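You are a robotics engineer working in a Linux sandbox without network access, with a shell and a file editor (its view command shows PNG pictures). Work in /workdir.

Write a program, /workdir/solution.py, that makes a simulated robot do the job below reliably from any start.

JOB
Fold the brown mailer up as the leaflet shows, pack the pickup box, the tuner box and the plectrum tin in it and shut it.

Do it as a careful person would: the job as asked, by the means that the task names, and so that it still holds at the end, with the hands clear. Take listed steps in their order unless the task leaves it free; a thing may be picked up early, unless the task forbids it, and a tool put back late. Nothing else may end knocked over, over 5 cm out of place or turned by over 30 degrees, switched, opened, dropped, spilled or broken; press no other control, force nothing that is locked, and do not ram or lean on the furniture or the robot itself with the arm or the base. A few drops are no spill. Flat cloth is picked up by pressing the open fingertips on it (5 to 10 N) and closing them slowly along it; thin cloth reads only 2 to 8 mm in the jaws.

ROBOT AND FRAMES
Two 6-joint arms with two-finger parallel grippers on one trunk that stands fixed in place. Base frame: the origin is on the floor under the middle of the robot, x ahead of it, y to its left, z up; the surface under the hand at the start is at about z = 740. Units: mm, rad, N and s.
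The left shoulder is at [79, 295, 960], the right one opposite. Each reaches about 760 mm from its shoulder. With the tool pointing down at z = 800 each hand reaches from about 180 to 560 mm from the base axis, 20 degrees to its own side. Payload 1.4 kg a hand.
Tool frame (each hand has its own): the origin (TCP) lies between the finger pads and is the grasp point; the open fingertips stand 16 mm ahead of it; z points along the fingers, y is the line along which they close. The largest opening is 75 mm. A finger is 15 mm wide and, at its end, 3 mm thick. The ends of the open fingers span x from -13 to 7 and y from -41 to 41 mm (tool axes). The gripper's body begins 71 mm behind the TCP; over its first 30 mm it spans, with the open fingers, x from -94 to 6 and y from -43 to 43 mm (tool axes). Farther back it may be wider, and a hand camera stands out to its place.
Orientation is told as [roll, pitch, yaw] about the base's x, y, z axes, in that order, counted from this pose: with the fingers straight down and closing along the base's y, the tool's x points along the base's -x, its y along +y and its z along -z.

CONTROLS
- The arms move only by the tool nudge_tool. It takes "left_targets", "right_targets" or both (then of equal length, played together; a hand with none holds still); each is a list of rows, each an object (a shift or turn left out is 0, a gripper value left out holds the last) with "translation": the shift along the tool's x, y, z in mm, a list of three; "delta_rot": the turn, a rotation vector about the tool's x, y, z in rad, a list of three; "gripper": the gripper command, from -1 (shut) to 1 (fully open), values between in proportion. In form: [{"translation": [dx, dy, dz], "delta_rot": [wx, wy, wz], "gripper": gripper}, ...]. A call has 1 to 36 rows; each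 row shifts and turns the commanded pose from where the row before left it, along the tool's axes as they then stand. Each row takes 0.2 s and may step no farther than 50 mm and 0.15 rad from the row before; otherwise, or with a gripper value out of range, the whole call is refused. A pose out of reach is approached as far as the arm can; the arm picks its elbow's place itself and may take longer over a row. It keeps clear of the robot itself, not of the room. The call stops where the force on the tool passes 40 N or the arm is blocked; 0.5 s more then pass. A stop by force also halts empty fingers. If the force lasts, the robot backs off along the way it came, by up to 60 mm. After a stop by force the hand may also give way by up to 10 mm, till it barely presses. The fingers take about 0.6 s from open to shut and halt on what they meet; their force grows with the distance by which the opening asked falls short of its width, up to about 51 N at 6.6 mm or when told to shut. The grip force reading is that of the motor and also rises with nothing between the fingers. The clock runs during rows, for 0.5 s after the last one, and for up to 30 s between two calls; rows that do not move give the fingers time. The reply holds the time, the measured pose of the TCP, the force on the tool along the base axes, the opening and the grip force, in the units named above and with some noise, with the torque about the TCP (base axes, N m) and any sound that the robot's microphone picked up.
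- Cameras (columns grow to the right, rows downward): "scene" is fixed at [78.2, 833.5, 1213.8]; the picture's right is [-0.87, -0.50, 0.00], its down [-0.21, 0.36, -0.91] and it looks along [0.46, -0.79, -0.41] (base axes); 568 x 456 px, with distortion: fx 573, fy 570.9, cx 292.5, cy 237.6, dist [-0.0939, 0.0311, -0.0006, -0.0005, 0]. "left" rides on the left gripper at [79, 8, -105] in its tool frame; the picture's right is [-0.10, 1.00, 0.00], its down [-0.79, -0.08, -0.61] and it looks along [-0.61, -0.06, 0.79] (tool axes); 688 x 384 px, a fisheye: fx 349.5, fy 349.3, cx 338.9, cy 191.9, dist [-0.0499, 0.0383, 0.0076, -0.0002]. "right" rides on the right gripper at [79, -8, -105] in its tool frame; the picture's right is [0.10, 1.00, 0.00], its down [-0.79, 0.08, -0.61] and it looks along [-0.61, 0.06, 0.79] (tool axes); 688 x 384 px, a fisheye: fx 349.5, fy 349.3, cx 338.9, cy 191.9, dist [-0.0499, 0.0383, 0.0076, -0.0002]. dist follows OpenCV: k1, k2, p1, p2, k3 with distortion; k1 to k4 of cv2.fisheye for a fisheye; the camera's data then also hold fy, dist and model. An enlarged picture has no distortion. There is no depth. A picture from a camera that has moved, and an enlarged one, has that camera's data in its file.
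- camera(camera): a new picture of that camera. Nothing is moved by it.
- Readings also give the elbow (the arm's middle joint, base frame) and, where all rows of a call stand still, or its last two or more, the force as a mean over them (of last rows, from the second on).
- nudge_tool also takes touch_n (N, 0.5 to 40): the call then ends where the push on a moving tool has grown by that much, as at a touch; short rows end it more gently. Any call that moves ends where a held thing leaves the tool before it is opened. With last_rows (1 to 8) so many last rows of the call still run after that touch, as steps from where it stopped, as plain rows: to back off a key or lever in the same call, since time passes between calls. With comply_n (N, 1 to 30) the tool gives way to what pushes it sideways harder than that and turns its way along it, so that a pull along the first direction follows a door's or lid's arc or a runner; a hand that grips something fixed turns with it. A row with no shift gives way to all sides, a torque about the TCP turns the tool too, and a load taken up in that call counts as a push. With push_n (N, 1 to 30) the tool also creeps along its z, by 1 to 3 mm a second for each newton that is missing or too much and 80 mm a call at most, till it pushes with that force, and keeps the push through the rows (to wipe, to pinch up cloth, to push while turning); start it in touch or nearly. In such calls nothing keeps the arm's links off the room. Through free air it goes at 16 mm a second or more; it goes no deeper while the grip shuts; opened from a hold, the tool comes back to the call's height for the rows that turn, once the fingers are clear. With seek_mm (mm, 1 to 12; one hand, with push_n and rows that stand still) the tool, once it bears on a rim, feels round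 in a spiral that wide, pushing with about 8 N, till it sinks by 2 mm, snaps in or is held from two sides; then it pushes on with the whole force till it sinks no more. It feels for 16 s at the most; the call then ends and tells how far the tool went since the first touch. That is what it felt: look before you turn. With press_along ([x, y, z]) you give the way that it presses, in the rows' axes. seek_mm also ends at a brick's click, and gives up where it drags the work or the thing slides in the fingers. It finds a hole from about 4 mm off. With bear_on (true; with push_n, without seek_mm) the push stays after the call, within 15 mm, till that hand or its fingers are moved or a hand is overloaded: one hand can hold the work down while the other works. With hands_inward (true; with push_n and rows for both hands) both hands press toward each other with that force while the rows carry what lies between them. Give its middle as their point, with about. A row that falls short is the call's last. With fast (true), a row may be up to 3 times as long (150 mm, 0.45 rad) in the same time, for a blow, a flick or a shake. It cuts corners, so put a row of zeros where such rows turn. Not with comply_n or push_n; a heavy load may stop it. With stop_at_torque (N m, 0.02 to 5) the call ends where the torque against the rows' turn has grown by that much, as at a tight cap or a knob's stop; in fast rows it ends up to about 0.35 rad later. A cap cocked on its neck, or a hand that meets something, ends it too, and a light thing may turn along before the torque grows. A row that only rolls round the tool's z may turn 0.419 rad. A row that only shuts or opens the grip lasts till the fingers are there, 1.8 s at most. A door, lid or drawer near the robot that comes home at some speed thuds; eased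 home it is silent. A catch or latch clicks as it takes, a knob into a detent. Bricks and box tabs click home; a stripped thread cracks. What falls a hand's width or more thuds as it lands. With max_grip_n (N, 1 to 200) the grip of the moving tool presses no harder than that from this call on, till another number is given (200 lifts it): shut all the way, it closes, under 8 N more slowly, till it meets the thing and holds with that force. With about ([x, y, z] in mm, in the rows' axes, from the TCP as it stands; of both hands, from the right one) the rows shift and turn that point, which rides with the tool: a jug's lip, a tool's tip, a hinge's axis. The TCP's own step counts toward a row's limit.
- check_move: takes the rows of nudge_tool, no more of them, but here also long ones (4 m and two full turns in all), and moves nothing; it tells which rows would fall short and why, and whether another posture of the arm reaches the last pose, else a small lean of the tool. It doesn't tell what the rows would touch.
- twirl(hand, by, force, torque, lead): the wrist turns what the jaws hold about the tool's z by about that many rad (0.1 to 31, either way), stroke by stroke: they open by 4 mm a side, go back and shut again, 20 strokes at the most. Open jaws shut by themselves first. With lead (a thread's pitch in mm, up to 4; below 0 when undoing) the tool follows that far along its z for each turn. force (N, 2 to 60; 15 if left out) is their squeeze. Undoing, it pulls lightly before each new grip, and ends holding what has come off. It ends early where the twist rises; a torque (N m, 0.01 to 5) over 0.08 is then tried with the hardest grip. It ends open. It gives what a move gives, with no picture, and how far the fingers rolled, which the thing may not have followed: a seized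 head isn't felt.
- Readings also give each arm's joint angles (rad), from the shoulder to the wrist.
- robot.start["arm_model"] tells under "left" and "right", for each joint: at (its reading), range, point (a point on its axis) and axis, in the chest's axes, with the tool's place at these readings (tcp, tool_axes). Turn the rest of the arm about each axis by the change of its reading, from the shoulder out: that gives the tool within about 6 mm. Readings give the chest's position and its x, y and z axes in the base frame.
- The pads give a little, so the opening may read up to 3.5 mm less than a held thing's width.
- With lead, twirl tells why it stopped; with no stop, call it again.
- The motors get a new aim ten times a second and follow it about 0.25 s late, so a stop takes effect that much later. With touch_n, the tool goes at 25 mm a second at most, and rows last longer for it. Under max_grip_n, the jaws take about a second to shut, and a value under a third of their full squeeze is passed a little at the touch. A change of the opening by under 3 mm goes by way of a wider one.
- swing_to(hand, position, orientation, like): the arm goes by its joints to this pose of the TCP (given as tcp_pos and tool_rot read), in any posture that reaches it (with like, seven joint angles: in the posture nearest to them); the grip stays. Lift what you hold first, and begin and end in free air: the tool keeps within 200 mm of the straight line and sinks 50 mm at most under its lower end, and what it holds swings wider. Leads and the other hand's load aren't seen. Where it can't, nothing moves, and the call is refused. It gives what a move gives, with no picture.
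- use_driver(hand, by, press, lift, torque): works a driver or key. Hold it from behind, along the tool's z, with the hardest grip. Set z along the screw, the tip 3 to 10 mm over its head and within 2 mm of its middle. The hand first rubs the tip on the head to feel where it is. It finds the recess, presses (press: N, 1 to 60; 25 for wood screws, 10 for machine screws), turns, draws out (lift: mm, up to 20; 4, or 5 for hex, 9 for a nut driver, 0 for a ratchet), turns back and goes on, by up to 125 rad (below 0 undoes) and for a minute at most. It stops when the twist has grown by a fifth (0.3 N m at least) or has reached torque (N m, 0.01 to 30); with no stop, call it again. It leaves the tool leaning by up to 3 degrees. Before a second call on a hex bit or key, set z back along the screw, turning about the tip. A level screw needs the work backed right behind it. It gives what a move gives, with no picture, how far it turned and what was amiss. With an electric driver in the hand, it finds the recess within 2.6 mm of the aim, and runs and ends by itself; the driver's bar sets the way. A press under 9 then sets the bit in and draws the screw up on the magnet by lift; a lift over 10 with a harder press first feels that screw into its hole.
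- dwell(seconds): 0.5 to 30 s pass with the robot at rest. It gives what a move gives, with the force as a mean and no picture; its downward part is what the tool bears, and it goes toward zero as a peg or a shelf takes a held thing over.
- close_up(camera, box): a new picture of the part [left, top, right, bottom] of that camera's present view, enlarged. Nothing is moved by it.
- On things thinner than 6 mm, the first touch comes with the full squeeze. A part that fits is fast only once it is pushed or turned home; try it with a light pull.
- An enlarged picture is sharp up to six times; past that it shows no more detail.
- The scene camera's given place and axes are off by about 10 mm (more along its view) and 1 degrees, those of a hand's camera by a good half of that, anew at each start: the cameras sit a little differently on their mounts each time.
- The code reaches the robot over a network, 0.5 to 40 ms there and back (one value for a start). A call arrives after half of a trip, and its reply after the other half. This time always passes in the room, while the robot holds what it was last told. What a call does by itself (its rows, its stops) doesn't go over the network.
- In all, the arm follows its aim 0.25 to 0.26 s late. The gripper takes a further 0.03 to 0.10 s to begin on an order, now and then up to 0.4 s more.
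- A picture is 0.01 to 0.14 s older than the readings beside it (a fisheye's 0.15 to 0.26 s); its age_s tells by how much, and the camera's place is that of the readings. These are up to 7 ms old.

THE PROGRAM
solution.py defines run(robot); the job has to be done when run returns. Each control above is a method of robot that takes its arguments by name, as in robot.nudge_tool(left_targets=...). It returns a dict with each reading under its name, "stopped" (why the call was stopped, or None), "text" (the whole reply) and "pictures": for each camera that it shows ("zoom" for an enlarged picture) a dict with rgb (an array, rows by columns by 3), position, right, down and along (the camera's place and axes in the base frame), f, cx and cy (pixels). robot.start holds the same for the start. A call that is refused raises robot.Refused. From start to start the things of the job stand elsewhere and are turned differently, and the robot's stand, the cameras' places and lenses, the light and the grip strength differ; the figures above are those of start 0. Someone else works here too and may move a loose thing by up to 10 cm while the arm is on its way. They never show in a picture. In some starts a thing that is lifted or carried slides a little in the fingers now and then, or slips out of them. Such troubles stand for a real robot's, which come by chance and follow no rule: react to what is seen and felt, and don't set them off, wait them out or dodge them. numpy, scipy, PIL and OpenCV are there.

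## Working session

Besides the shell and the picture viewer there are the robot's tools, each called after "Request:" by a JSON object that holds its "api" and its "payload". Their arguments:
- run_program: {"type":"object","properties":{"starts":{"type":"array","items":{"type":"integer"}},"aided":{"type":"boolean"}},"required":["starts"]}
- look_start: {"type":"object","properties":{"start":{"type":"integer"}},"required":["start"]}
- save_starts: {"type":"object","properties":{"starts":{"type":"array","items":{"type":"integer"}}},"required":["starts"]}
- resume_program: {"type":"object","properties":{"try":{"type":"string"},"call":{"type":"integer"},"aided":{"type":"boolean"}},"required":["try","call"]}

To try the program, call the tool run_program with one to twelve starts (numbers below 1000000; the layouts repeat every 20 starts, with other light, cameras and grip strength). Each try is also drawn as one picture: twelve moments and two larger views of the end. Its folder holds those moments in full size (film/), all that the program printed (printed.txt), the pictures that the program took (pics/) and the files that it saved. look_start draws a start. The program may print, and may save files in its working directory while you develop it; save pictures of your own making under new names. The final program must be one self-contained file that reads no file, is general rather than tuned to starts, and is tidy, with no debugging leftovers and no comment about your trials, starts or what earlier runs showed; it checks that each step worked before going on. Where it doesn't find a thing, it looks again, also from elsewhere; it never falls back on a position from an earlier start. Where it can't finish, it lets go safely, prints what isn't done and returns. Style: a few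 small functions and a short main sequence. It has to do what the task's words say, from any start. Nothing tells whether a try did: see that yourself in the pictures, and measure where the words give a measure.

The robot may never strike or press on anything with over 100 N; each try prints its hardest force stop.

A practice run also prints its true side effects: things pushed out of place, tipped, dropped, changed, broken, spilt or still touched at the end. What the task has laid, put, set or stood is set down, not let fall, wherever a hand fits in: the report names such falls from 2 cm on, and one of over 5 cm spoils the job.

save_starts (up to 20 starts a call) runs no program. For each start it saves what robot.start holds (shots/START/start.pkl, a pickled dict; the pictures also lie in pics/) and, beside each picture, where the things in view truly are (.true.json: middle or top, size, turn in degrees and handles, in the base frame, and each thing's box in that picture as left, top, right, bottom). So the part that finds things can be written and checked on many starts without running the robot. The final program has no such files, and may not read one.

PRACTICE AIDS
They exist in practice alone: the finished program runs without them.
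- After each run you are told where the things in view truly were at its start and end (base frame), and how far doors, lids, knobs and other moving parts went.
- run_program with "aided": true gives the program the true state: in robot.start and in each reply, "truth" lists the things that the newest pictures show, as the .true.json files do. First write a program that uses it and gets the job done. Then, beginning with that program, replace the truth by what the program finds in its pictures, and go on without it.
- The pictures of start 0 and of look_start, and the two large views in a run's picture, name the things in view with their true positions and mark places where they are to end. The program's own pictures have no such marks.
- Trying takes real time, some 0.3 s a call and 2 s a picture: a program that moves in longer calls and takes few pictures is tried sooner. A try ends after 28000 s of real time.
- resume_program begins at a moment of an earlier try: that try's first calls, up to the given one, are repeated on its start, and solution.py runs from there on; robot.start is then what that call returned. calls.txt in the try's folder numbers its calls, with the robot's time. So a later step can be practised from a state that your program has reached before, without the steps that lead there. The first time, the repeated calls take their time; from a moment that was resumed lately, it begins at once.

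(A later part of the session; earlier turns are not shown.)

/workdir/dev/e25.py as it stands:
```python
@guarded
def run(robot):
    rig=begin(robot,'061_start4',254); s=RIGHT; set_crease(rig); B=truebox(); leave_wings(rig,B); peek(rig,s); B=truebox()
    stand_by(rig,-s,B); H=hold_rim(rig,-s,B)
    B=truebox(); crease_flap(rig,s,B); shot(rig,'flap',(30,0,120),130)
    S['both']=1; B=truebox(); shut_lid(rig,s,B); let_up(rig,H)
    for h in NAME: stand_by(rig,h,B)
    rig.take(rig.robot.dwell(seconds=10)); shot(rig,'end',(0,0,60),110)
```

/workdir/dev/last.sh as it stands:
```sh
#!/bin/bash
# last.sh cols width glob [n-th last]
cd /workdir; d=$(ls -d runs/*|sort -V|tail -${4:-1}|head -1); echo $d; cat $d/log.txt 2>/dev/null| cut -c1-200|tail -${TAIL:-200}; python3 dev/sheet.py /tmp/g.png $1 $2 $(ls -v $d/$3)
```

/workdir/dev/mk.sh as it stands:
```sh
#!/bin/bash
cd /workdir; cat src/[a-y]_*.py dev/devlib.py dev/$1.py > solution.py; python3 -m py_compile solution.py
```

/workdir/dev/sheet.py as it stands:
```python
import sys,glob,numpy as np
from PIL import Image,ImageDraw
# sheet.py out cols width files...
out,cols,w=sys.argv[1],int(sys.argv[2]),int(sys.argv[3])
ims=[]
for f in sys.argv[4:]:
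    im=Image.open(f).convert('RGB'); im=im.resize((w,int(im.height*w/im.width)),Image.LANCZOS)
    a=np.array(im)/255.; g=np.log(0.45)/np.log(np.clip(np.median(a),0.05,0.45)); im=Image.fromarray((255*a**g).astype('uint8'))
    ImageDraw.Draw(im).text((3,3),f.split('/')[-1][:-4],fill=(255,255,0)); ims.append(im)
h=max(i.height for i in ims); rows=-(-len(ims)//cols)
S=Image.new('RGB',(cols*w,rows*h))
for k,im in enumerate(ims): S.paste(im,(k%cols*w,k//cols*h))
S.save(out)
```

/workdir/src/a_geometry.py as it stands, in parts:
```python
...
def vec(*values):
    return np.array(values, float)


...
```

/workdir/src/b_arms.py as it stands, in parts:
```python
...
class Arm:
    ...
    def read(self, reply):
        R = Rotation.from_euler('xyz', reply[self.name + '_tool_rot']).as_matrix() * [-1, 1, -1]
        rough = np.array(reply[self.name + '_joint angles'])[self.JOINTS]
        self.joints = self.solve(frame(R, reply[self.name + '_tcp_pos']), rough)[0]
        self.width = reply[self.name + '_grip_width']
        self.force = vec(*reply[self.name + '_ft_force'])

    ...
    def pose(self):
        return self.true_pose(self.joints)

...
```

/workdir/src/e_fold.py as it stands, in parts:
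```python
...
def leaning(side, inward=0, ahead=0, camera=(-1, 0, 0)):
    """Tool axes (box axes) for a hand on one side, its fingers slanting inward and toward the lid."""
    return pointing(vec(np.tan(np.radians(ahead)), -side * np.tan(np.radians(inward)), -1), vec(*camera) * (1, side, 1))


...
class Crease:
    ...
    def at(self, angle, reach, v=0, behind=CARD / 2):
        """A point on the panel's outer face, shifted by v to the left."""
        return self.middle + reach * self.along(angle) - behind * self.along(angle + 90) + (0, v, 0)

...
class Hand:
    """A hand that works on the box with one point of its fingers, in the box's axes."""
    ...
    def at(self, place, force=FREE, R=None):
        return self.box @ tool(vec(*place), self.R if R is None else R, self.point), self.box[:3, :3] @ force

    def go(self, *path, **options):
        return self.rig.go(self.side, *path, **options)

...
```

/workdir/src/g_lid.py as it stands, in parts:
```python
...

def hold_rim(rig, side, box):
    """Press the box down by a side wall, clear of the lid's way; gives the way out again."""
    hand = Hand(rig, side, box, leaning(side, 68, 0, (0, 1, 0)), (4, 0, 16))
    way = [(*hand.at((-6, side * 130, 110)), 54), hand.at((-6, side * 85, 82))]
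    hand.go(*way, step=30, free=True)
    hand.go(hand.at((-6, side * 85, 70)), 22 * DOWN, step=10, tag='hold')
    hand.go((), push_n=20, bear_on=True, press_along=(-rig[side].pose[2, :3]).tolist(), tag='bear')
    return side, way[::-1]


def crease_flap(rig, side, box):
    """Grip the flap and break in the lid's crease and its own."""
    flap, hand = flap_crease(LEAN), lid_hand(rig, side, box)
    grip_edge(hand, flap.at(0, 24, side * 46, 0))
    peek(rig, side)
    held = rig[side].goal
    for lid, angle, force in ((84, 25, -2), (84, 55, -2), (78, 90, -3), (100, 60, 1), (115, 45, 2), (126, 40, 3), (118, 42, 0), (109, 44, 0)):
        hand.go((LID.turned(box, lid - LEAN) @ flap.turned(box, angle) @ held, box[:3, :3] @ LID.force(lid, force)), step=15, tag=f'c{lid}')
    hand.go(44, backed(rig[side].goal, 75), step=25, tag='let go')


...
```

Request:
{"api": "resume_program", "payload": {"try": "061_start4", "call": 254, "aided": true}}

```text
start 4: the program ran to its end; ended at 725 s after 43 calls; force stops 0; side effects: parts mailer flap is still touched; picture: runs/070_start4/film.png
truly, at the start (base frame, mm): brown mailer middle [350.0, 23.0, 741.0], turned -88.0 degrees; pickup box middle [485.0, 279.0, 749.0], turned 94.0 degrees; brown mailer inside top [354.0, 23.0, 743.0], turned -88.0 degrees; tuner box middle [460.0, -209.0, 748.0], turned -97.0 degrees; plectrum tin middle [578.0, -170.0, 748.0], turned 2.0 degrees; brown mailer right inner wall middle [355.0, -173.0, 741.0], turned to -0.0 degrees (shut 90.0, open 0.0); brown mailer right wall top middle [354.0, -137.0, 741.0], turned to -0.0 degrees (shut 90.0, open 0.0); brown mailer right outer wall middle [353.0, -99.0, 741.0], turned to -0.0 degrees (shut 90.0, open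 0.0); red plug middle [383.0, -325.0, 747.0], turned -90.0 degrees; brown mailer right front ear middle [269.0, -87.0, 741.0], turned to -0.0 degrees (shut 90.0, open 0.0); brown mailer right back ear middle [437.0, -82.0, 741.0], turned to 0.0 degrees (shut 90.0, open 0.0); brown mailer left front ear middle [263.0, 128.0, 741.0], turned to -0.0 degrees (shut 90.0, open 0.0); red patch lead middle [284.0, -355.0, 743.0]; brown mailer front wall middle [265.0, 21.0, 741.0], turned to 0.0 degrees (shut 90.0, open 0.0); red plug middle [383.0, -385.0, 747.0], turned -90.0 degrees; brown mailer left outer wall middle [346.0, 146.0, 741.0], turned to -0.0 degrees (shut 90.0, open 0.0)
truly, at the end (base frame, mm): brown mailer middle [375.0, -56.0, 772.0], turned -163.0 degrees; pickup box middle [485.0, 279.0, 749.0], turned 94.0 degrees; brown mailer inside top [376.0, -60.0, 771.0], turned -163.0 degrees; tuner box middle [460.0, -209.0, 748.0], turned -97.0 degrees; plectrum tin middle [578.0, -170.0, 748.0], turned 2.0 degrees; brown mailer right lid wing middle [327.0, -146.0, 851.0], turned to 103.0 degrees (shut 90.0, open 0.0); brown mailer tuck flap middle [401.0, -143.0, 915.0], turned to 57.8 degrees (shut 90.0, open 0.0); brown mailer lid middle [402.0, -148.0, 844.0], turned to 17.7 degrees (shut 90.0, open 0.0); brown mailer right wall top middle [304.0, -119.0, 827.0], turned to 85.2 degrees (shut 90.0, open 0.0); brown mailer right inner wall middle [302.0, -99.0, 800.0], turned to 94.2 degrees (shut 90.0, open 0.0); brown mailer right outer wall middle [295.0, -101.0, 799.0], turned to 89.6 degrees (shut 90.0, open 0.0); brown mailer right front ear middle [292.0, -76.0, 815.0], turned to 89.5 degrees (shut 90.0, open 0.0); brown mailer right back ear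 middle [305.0, -120.0, 781.0], turned to 89.5 degrees (shut 90.0, open 0.0); brown mailer front wall middle [368.0, -35.0, 830.0], turned to 89.7 degrees (shut 90.0, open 0.0); brown mailer left lid wing middle [464.0, -105.0, 851.0], turned to 103.0 degrees (shut 90.0, open 0.0); brown mailer back wall middle [392.0, -115.0, 769.0], turned to 91.1 degrees (shut 90.0, open 0.0)
truly, parts that move: brown mailer right inner wall turns from 90 (shut) to 0 (open) degrees: -0 at the start, -0 to 94.2 on the way, 94.2 at the end; brown mailer right wall top turns from 90 (shut) to 0 (open) degrees: -0 at the start, -0 to 85.7 on the way, 85.2 at the end; brown mailer right outer wall turns from 90 (shut) to 0 (open) degrees: -0 at the start, -0 to 89.6 on the way, 89.6 at the end; brown mailer right front ear turns from 90 (shut) to 0 (open) degrees: -0 at the start, -0 to 89.5 on the way, 89.5 at the end; brown mailer right back ear turns from 90 (shut) to 0 (open) degrees: 0 at the start, 0 to 89.5 on the way, 89.5 at the end; brown mailer left front ear turns from 90 (shut) to 0 (open) degrees: -0 at the start, -0 to 90 on the way, 90 at the end; brown mailer front wall turns from 90 (shut) to 0 (open) degrees: 0 at the start, 0 to 89.8 on the way, 89.7 at the end; brown mailer left outer wall turns from 90 (shut) to 0 (open) degrees: -0 at the start, -0 to 90.4 on the way, 89.6 at the end
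```

```bash
cd /workdir; dev/last.sh 3 440 's*.png' | tail -14
```

```text
[277]s118 l:-13,88,70 e-8,4,-3 F1,1,23 w55 r:3,0,167 e0,0,-1 F3,1,2 w74 tf=65 l=22
[278]s128 l:-13,88,70 e-8,4,-3 F1,2,23 w55 r:-12,0,142 e0,0,-1 F1,1,3 w74 tf=77 l=33
[279]s132 l:-13,88,70 e-8,4,-3 F1,0,21 w55 r:-16,-1,125 e-3,-1,-2 F1,2,2 w74 bm@393,53,741,0,0 tf=86 l=41
[280]s134 l:-13,88,70 e-8,4,-3 F1,-0,23 w55 r:-10,-1,112 e-2,-1,-2 F-1,0,2 w74 bm@393,52,741,0,0 tf=104 l=37
[281]s136 l:-13,88,70 e-8,4,-4 F2,0,23 w55 r:-1,-2,107 e-2,-2,2 F-2,-1,3 w74 bm@393,53,741,0,0 tf=115
[282]s140 l:-41,120,8 e-34,33,-62 F-5,0,14 w55 r:17,-4,105 e14,-3,6 F-1,-1,1 w74 bm@405,51,741,1,0 l=19 tf=67
[283]in l:-41,119,8 e-35,33,-62 F-3,1,12 w55 r:9,0,93 e20,0,13 F1,1,5 w56 bm@400,56,741,-3,0 l=30 tf=74
[285]off flap l:-41,119,8 e-35,33,-62 F-3,0,12 w55 r:-5,2,91 e17,2,10 F0,1,6 w68 bm@391,57,742,-1,0 l=28 tf=68
[287]pressed l:-41,119,8 e-35,32,-62 F-2,1,13 w55 r:-6,8,95 e28,8,24 F-1,-1,11 w74 bm@389,59,742,-1,0 l=20 tf=76
[288]pic pressed bm@389,59,741,-1,0
   [289] left the tool
[290]off l:-41,119,8 e-35,33,-62 F-4,1,15 w54 r:-37,-1,166 e-0,-1,-3 F5,2,0 w74 bm@351,46,742,-3,1 tf=54 l=13
[295] l:-49,198,112 e-4,1,-18 F-0,-0,-1 w55 r:-41,-191,135 e3,4,5 F-1,-1,1 w74 bm@374,-56,772,-73,36 tf=58 l=18
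[297]pic end bm@375,-56,772,-73,36
```

View /tmp/g.png

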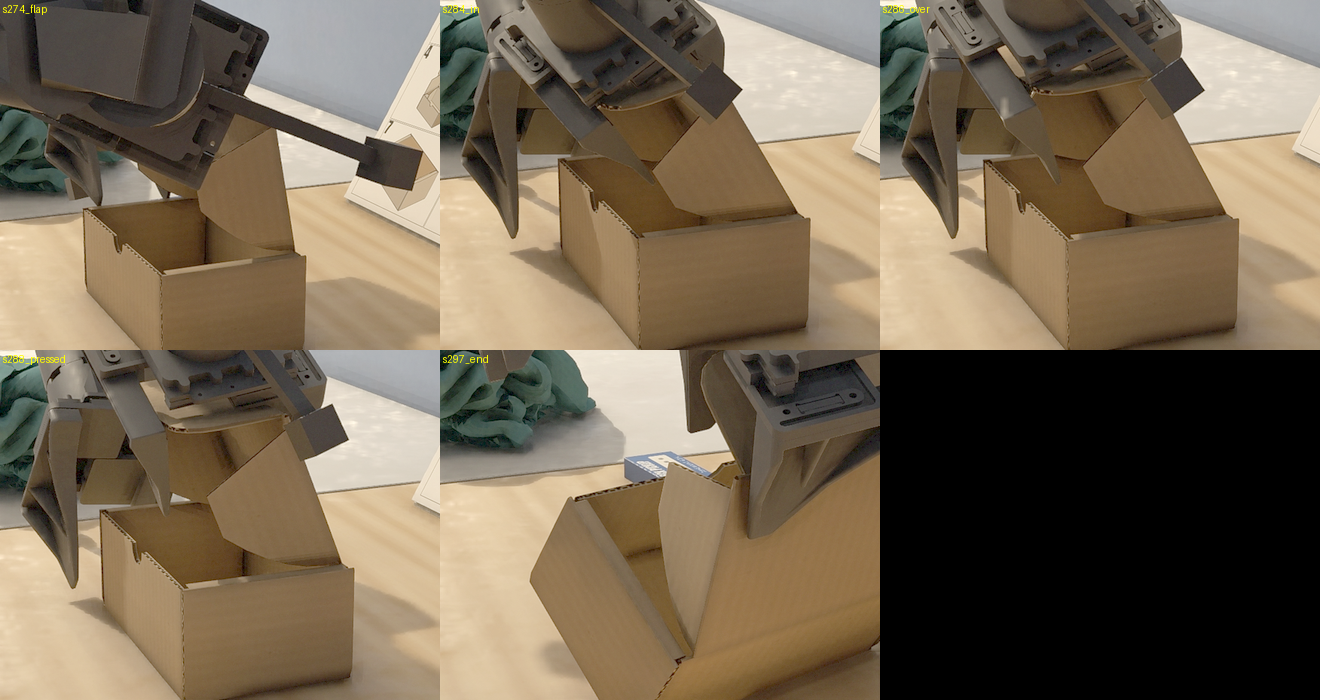

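```bash
cd /workdir
python3 - <<'E'
s=open('src/g_lid.py').read()
a=s.index("def hold_rim"); b=s.index("def crease_flap")
s=s[:a]+'''def hold_rim(rig, side, box):
    """Press the box down by a side wall's top edge, which lies between the fingertips; gives the way out again."""
    hand = Hand(rig, side, box, leaning(side, 60))
    hand.point = vec(-2, np.sign(hand.R[2, 1]) * 6, 16)
    way = [(*hand.at((0, side * 135, 110)), 12), hand.at((0, side * 95, 77))]
    hand.go(*way, step=30, free=True)
    hand.go(hand.at((0, side * 81, 75)), hand.at((0, side * 81, 69)), box[:3, :3] @ (0, -3 * side, -22), step=6, tag='hold')
    hand.go((), push_n=20, bear_on=True, press_along=(-rig[side].pose[2, :3]).tolist(), tag='bear')
    return side, way[::-1]


'''+s[b:]
open('src/g_lid.py','w').write(s)
E
sed -i "s/    for h in NAME: stand_by(rig,h,B)/    rig.go(s,B@tool(vec(-60,s*60,225),leaning(s,35,10,(0,1,0))))/" dev/e25.py
dev/mk.sh e25; python3 dev/fake.py 061_start4 254
```

```text
[268]c126 r:-36,-44,136 e-13,1,-20 F0,0,0 w2     FAR 2 right [355.8  -2.1 896.9] 9.4 [ 0.8  0.4  2.8 -1.5  1.2 -1.5]
dry run done [282]off l:-13,120,-19 e-11,32
```

Request:
{"api": "resume_program", "payload": {"try": "061_start4", "call": 254, "aided": true}}

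```text
start 4: the program ran to its end; ended at 695 s after 31 calls; force stops 0; side effects: parts mailer lid is still touched; parts mailer flap is still touched; parts mailer left side is still touched; parts mailer left roll is still touched; picture: runs/071_start4/film.png
truly, at the start (base frame, mm): brown mailer middle [350.0, 23.0, 741.0], turned -88.0 degrees; pickup box middle [485.0, 279.0, 749.0], turned 94.0 degrees; brown mailer inside top [354.0, 23.0, 743.0], turned -88.0 degrees; tuner box middle [460.0, -209.0, 748.0], turned -97.0 degrees; plectrum tin middle [578.0, -170.0, 748.0], turned 2.0 degrees; brown mailer right inner wall middle [355.0, -173.0, 741.0], turned to -0.0 degrees (shut 90.0, open 0.0); brown mailer right wall top middle [354.0, -137.0, 741.0], turned to -0.0 degrees (shut 90.0, open 0.0); brown mailer right outer wall middle [353.0, -99.0, 741.0], turned to -0.0 degrees (shut 90.0, open 0.0); red plug middle [383.0, -325.0, 747.0], turned -90.0 degrees; brown mailer right front ear middle [269.0, -87.0, 741.0], turned to -0.0 degrees (shut 90.0, open 0.0); brown mailer right back ear middle [437.0, -82.0, 741.0], turned to 0.0 degrees (shut 90.0, open 0.0); brown mailer left front ear middle [263.0, 128.0, 741.0], turned to -0.0 degrees (shut 90.0, open 0.0); red patch lead middle [284.0, -355.0, 743.0]; brown mailer front wall middle [265.0, 21.0, 741.0], turned to 0.0 degrees (shut 90.0, open 0.0); red plug middle [383.0, -385.0, 747.0], turned -90.0 degrees; brown mailer left outer wall middle [346.0, 146.0, 741.0], turned to -0.0 degrees (shut 90.0, open 0.0)
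truly, at the end (base frame, mm): brown mailer middle [396.0, 50.0, 741.0], turned -89.0 degrees; tuner box middle [460.0, -209.0, 748.0], turned -97.0 degrees; plectrum tin middle [578.0, -170.0, 748.0], turned 2.0 degrees; brown mailer tuck flap middle [361.0, 50.0, 830.0], turned to 107.4 degrees (shut 90.0, open 0.0); brown mailer left wall top middle [395.0, 135.0, 809.0], turned to 92.6 degrees (shut 90.0, open 0.0); brown mailer left lid wing middle [398.0, 121.0, 813.0], turned to 103.0 degrees (shut 90.0, open 0.0); brown mailer lid middle [410.0, 50.0, 835.0], turned to 64.7 degrees (shut 90.0, open 0.0); brown mailer left outer wall middle [395.0, 138.0, 776.0], turned to 90.0 degrees (shut 90.0, open 0.0); brown mailer left inner wall middle [395.0, 131.0, 776.0], turned to 86.8 degrees (shut 90.0, open 0.0); brown mailer left front ear middle [366.0, 134.0, 774.0], turned to 90.2 degrees (shut 90.0, open 0.0); brown mailer left back ear middle [427.0, 135.0, 776.0], turned to 89.6 degrees (shut 90.0, open 0.0); brown mailer front wall middle [344.0, 49.0, 775.0], turned to 89.8 degrees (shut 90.0, open 0.0); brown mailer right lid wing middle [399.0, -21.0, 813.0], turned to 103.0 degrees (shut 90.0, open 0.0); brown mailer right wall top middle [397.0, -35.0, 810.0], turned to 85.1 degrees (shut 90.0, open 0.0); brown mailer back wall middle [451.0, 51.0, 776.0], turned to 84.9 degrees (shut 90.0, open 0.0); brown mailer right inner wall middle [397.0, -31.0, 777.0], turned to 94.3 degrees (shut 90.0, open 0.0)
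truly, parts that move: brown mailer right inner wall turns from 90 (shut) to 0 (open) degrees: -0 at the start, -0 to 94.3 on the way, 94.3 at the end; brown mailer right wall top turns from 90 (shut) to 0 (open) degrees: -0 at the start, -0 to 85.7 on the way, 85.1 at the end; brown mailer right outer wall turns from 90 (shut) to 0 (open) degrees: -0 at the start, -0 to 89.6 on the way, 89.6 at the end; brown mailer right front ear turns from 90 (shut) to 0 (open) degrees: -0 at the start, -0 to 89.5 on the way, 89.5 at the end; brown mailer right back ear turns from 90 (shut) to 0 (open) degrees: 0 at the start, 0 to 89.4 on the way, 89.4 at the end; brown mailer left front ear turns from 90 (shut) to 0 (open) degrees: -0 at the start, -0 to 90.2 on the way, 90.2 at the end; brown mailer front wall turns from 90 (shut) to 0 (open) degrees: 0 at the start, 0 to 89.8 on the way, 89.8 at the end; brown mailer left outer wall turns from 90 (shut) to 0 (open) degrees: -0 at the start, -0 to 90.4 on the way, 90 at the end
```

```bash
cd /workdir; dev/last.sh 3 440 's*.png' | grep -v '\]c[0-9]'
```

```text
runs/071_start4
resumed 254
[256]off l:67,140,126 e2,-3,8 F-1,-0,0 w55 r:65,-142,120 e1,0,2 F-1,-0,0 w55 bm@394,55,741,0,0 llw=104 rlw=104
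[260]hold l:-1,85,62 e1,1,-2 F-2,3,22 w13 bm@394,54,741,0,0 lbe=91
[261]bear l:-1,85,62 e1,1,-2 F-2,3,23 w13 
[262] r:75,-43,197 e3,3,5 F4,1,0 w60 bm@394,53,741,0,0
[263]gripped r:69,-47,186 e-2,-1,-6 F0,-1,-0 w2 
   FAR 1 right [361.8  -3.1 896.9] 8.7 [ 0.7  0.5  2.7 -1.5  1.2 -1.5]
[273]let go r:-24,-117,185 e-1,-3,-3 F0,1,-1 w44 bm@394,53,741,0,0 l=13 tf=42
[275]above l:-1,87,61 e1,1,-2 F-1,2,21 w13 r:30,-3,206 e-0,-3,-1 F-1,-2,-1 w74 
[277]s118 l:-1,87,61 e1,1,-2 F-2,3,22 w13 r:-2,-0,166 e-5,-0,-3 F1,0,3 w74 tf=60 l=25
[278]s128 l:-1,87,61 e1,1,-2 F-2,3,21 w13 r:-17,-1,142 e-4,-1,-2 F1,1,2 w74 tf=69 l=36
[279]s132 l:-1,87,61 e1,1,-2 F-2,4,22 w13 r:-20,-2,122 e-7,-2,-5 F-2,-2,2 w74 tf=78 l=45
[280]s134 l:-1,87,61 e1,1,-2 F-1,1,21 w13 r:-17,-2,110 e-9,-2,-5 F-2,-0,1 w74 tf=92 l=48
[281]s136 l:-1,87,61 e1,1,-2 F-2,2,21 w13 r:-5,-2,106 e-6,-2,0 F-4,-1,3 w74 tf=109
[282]s140 l:-1,87,61 e1,1,-2 F-1,2,22 w13 r:-3,-2,101 e-5,-2,3 F-3,-2,4 w74 l=50 tf=115
   [283] left the tool
[284]in l:-8,81,77 e0,0,0 F1,2,4 w11 r:-13,-0,91 e0,0,0 F-1,-0,2 w54 bm@396,50,741,1,0 tf=108 lwt=93 l=65 lbe=90 bw=85
   STOP stopped in row 9 (left hand): the arm was blocked (hand on something outside); the commanded pose is now the measured one ['stops so far: 1', 'stopped in row 9 (left hand): the arm was blocked
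FAILED stopped in row 9 (left hand): the arm was blocked (hand on something outside); t
```

View /tmp/g.png

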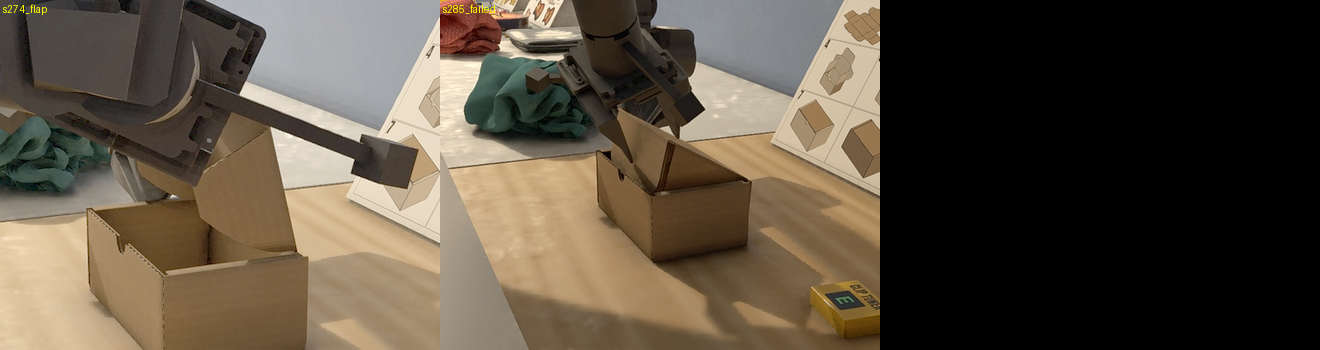

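```bash
cd /workdir; ls; wc -l src/* dev/*
```

```text
__pycache__
dev
pics
runs
shots
solution.py
src
start0
    102 src/a_geometry.py
    197 src/b_arms.py
     37 src/c_model.py
     55 src/c_views.py
    148 src/d_blank.py
    281 src/e_fold.py
    118 src/g_lid.py
      0 dev/__pycache__
     68 dev/clear.py
    101 dev/devlib.py
     13 dev/e1.py
     17 dev/e10.py
     16 dev/e11.py
     19 dev/e12.py
     17 dev/e13.py
     17 dev/e14.py
      6 dev/e15.py
     22 dev/e16.py
     10 dev/e17.py
      3 dev/e18.py
     19 dev/e19.py
     29 dev/e2.py
     13 dev/e20.py
     15 dev/e21.py
      8 dev/e22.py
     11 dev/e23.py
     13 dev/e24.py
      8 dev/e25.py
     23 dev/e3.py
     22 dev/e4.py
     11 dev/e5.py
     13 dev/e6.py
     15 dev/e7.py
     14 dev/e8.py
     21 dev/e9.py
     34 dev/fake.py
     43 dev/kin.py
      3 dev/last.sh
    332 dev/lay.pkl
     26 dev/lay.py
    104 dev/lib0.py
      2 dev/mk.sh
     15 dev/off.py
     13 dev/sheet.py
     19 dev/t1.py
     16 dev/t2.py
     30 dev/t3.py
     11 dev/t4.py
     29 dev/t5.py
     81 dev/vis.py
   2240 total
```

```bash
cd /workdir; cat src/a_geometry.py src/b_arms.py
```

```text
"""Fold a roll-end mailer, pack three things in it and shut it.

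Lengths are in mm and angles in degrees, but for the joints (rad).
Box axes: u toward the lid, v to the left, w up, from the table under the middle of the floor.
"""
import re

import cv2
import numpy as np
from scipy.optimize import least_squares
from scipy.spatial.transform import Rotation

TABLE = 740.0
LEFT, RIGHT = 1, -1
NAME = {LEFT: 'left', RIGHT: 'right'}
TIP = np.array([0, 0, 16.0])


class Failed(Exception):
    """A step could not be done."""


# ---------------------------------------------------------------- geometry

def vec(*values):
    return np.array(values, float)


def unit(v):
    return np.asarray(v, float) / np.linalg.norm(v)


def rotation(rotvec):
    return cv2.Rodrigues(np.asarray(rotvec, float))[0]


def rotvec(R):
    return Rotation.from_matrix(R).as_rotvec()


def turn(axis, degrees):
    return rotation(unit(axis) * np.radians(degrees))


def frame(R=np.eye(3), p=(0, 0, 0)):
    T = np.eye(4)
    T[:3, :3], T[:3, 3] = R, p
    return T


def offset(x):
    """The small move with shift x[:3] and rotation vector x[3:]."""
    return frame(rotation(x[3:6]), x[:3])


def hinge(point, axis, degrees):
    R = turn(axis, degrees)
    return frame(R, point - R @ point)


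def apply(T, points):
    return np.asarray(points, float) @ T[:3, :3].T + T[:3, 3]


def inverse(T):
    return frame(T[:3, :3].T, -T[:3, :3].T @ T[:3, 3])


def on_table(x, y, yaw):
    return frame(turn((0, 0, 1), yaw), (x, y, TABLE))


def pointing(fingers, camera):
    """Tool axes with the fingers along the first direction and the camera toward the second."""
    z = unit(fingers)
    x = unit(camera - z * np.dot(camera, z))
    return np.stack([x, np.cross(z, x), z], 1)


def tool(place, R, point=TIP):
    """The tool pose that brings a point of the tool to a place."""
    return frame(R, place - R @ point)


def blend(A, B, share):
    R = A[:3, :3] @ rotation(share * rotvec(A[:3, :3].T @ B[:3, :3]))
    return frame(R, A[:3, 3] + share * (B[:3, 3] - A[:3, 3]))


def gap(A, B):
    """Distance and angle (rad) between two poses."""
    return np.linalg.norm(A[:3, 3] - B[:3, 3]), np.linalg.norm(rotvec(A[:3, :3].T @ B[:3, :3]))


def cos(degrees):
    return np.cos(np.radians(degrees))


def sin(degrees):
    return np.sin(np.radians(degrees))


# ---------------------------------------------------------------- arms

class Arm:
    """One arm: its model, its errors (joint offsets, base, camera mount) and its present aim."""
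    JOINTS = [0, 1, 3, 4, 5, 6]
    STIFFNESS = vec(80, 80, 80, 10, 10, 10) * 1000
    SPREAD = np.r_[[.012] * 3, [.04] * 3, [10] * 3, [.005] * 3, [5] * 3, [.009] * 3]

    def __init__(self, side, start):
        self.side, self.name = side, NAME[side]
        model, chest = start['arm_model'][self.name], vec(*start['chest position'])
        self.at, limits, points, axes = (np.array(model[k])[self.JOINTS] for k in ('at', 'range', 'point', 'axis'))
        self.range = (limits + [.045, -.045]).T
        self.range[0, 2] = .45
        self.points, self.axes = points + chest, axes / np.linalg.norm(axes, axis=1)[:, None]
        self.home = frame(Rotation.from_matrix(np.array(model['tool_axes']).T).as_matrix(), model['tcp'] + chest)
        self.errors = np.zeros(18)
        self.read(start)
        self.opening = self.width
        self.relax()

    def relax(self):
        self.aim, self.sent, self.push = self.joints, np.r_[self.joints, self.opening], np.zeros(3)

    def chain(self, joints):
        """The tool pose as the robot reckons it, and the joints' points and axes."""
        R, t, points, axes = np.eye(3), np.zeros(3), [], []
        for point, axis, angle in zip(self.points, self.axes, joints - self.at):
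            points.append(R @ point + t)
            axes.append(R @ axis)
            R = R @ rotation(axis * angle)
            t = points[-1] - R @ point
        return frame(R, t) @ self.home, np.array(points), np.array(axes)

    def solve(self, T, joints, limits=(-np.inf, np.inf)):
        """The joint angles near the given ones for a reckoned pose, and the miss that is left."""
        for _ in range(40):
            now, points, axes = self.chain(joints)
            miss = np.r_[T[:3, 3] - now[:3, 3], 150 * rotvec(T[:3, :3] @ now[:3, :3].T)]
            J = np.vstack([np.cross(axes, now[:3, 3] - points).T, 150 * axes.T])
            wanted = joints + 1e-6 * np.sign(J.T @ miss)
            J *= np.clip(wanted, *limits) == wanted
            step = np.linalg.solve(J.T @ J + (4 + np.linalg.norm(miss) * 20) * np.eye(6), J.T @ miss)
            if abs(step).max() < 3e-5:
                break
            joints = np.clip(joints + step * min(1, .4 / abs(step).max()), *limits)
        return joints, np.linalg.norm(miss)

    def base(self, errors):
        shoulder = frame(p=self.points[0])
        return shoulder @ offset(errors[6:12]) @ inverse(shoulder)

    def true_pose(self, joints, errors=None):
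        errors = self.errors if errors is None else errors
        return self.base(errors) @ self.chain(joints + errors[:6])[0]

    def true_camera(self, joints, given, errors=None):
        errors = self.errors if errors is None else errors
        mount = frame(p=(79, 0, -105))
        in_tool = mount @ offset(errors[12:]) @ inverse(mount) @ inverse(self.chain(joints)[0]) @ given
        return self.true_pose(joints, errors) @ in_tool

    def joints_for(self, T, near=None):
        near = self.aim if near is None else near
        joints, miss = self.solve(inverse(self.base(self.errors)) @ T, near + self.errors[:6], self.range + self.errors[:6])
        return joints - self.errors[:6], miss

    def reaches(self, *poses):
        joints = self.at
        for T in poses:
            joints, miss = self.joints_for(T, joints)
            if miss > 1:
                return False
        return True

    def read(self, reply):
        R = Rotation.from_euler('xyz', reply[self.name + '_tool_rot']).as_matrix() * [-1, 1, -1]
        rough = np.array(reply[self.name + '_joint angles'])[self.JOINTS]
        self.joints = self.solve(frame(R, reply[self.name + '_tcp_pos']), rough)[0]
        self.width = reply[self.name + '_grip_width']
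        self.force = vec(*reply[self.name + '_ft_force'])

    @property
    def pose(self):
        return self.true_pose(self.joints)

    @property
    def goal(self):
        return self.true_pose(self.aim)

    def leg(self, waypoint):
        """Pose, force and opening before and after a waypoint."""
        before = [self.goal, self.push, self.opening]
        after = list(before)
        for part in waypoint if isinstance(waypoint, tuple) else (waypoint,):
            after[2 - np.ndim(part)] = part
        return before, after

    def head_for(self, T, push, opening):
        """Aim at a true pose; gives the joints and the opening to ask for, so that the fingertips push with a force there."""
        self.aim, miss = self.joints_for(T)
        if miss > 2: far(self.name, T[:3, 3], miss, self.aim)
        if miss > 30 and not S.get('fake'):
            raise Failed(f'the {self.name} hand cannot reach {T[:3, 3].round()}')
        self.push, self.opening = push, opening
        pose, points, axes = self.chain(self.aim)
        give = np.cross(axes, apply(pose, TIP) - points) @ push / self.STIFFNESS
        return np.r_[np.clip(self.aim + give, *self.range), opening]

    def row(self, target):
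        step = inverse(self.chain(self.sent[:6])[0]) @ self.chain(target[:6])[0]
        self.sent = target
        return {'translation': step[:3, 3].tolist(), 'delta_rot': rotvec(step[:3, :3]).tolist(),
                'gripper': float(np.clip(target[6] / 37.5 - 1, -1, 1))}


class Rig:
    """Both arms and the cameras, in true coordinates."""

    def __init__(self, robot):
        self.robot = robot
        self.arms = {side: Arm(side, robot.start) for side in NAME}
        self.reply = robot.start

    def __getitem__(self, side):
        return self.arms[side]

    def take(self, reply):
        self.reply = reply
        for arm in self.arms.values():
            arm.read(reply)

    def move(self, paths, step=40, rest=0, free=False, **options):
        """Play paths {side: [waypoint, ...]} together.

        A waypoint is a pose, an opening, a force to push with, or a tuple of these; what it leaves out stays.
        """
        plan = []
        for k in range(max(map(len, paths.values()))):
            legs = {self[side]: self[side].leg(path[k] if k < len(path) else ()) for side, path in paths.items()}
            count = max(self.steps(a[0], b[0], step, np.linalg.norm(a[1] - b[1]) * 2) for a, b in legs.values())
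            for share in np.arange(1, count + 1) / count:
                plan.append({arm: arm.head_for(blend(a[0], b[0], share), *(x + share * (y - x) for x, y in zip(a[1:], b[1:])))
                             for arm, (a, b) in legs.items()})
        done = self.play(plan + plan[-1:] * (rest + free), **options)
        for side in paths if free else ():
            self[side].sent = np.r_[self[side].joints, self[side].opening]
        return done

    def play(self, plan, **options):
        """Send a plan, a list of {arm: joints and opening}; False if a pose was out of reach."""
        pressing = {arm: arm.sent for arm in self.arms.values() if arm.push.any()}
        while plan:
            plan = self.in_rows(plan)
            rows = {arm.name + '_targets': [arm.row(entry[arm]) for entry in plan[:36]] for arm in plan[0]}
            self.take(self.robot.nudge_tool(**rows, **options))
            stop = self.reply['stopped']
            if stop and 'left the tool' in stop:
                for arm in self.arms.values():
                    arm.sent = np.r_[arm.joints, arm.opening]
                first = {**pressing, **{arm: arm.sent for arm in plan[0]}}
                plan = self.in_rows([first], 12) + [{**first, **entry} for entry in plan[int(re.search(r'row (\d+)', stop)[1]):] or plan[-1:]]
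            elif stop:
                for arm in self.arms.values():
                    arm.relax()
                raise Failed(stop)
            elif 'out of reach' in self.reply['text']:
                for arm in plan[0]:
                    arm.relax()
                if S.get('strict'): raise Failed('out of reach')
                return False
            else:
                plan = plan[36:]
        return True

    def in_rows(self, plan, step=44):
        """The plan with no step longer than a row may be."""
        rows = [{arm: arm.sent for arm in plan[0]}]
        for entry in plan:
            before = rows[-1]
            count = max(self.steps(arm.chain(before[arm][:6])[0], arm.chain(entry[arm][:6])[0], step) for arm in entry)
            rows += [{arm: before[arm] + (entry[arm] - before[arm]) * k / count for arm in entry} for k in range(1, count + 1)]
        return rows[1:]

    @staticmethod
    def steps(A, B, step, more=0):
        distance, angle = gap(A, B)
        return max(1, int(np.ceil(max((distance + more) / step, angle * 320 / min(step * 2.5, max(step, 40))))))

    def go(self, side, *path, **options):
        return self.move({side: path}, **options)

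    def look(self, side):
        """A picture from a hand's camera."""
        return View(self.robot.camera(camera=NAME[side])['pictures'][NAME[side]], self[side])
```

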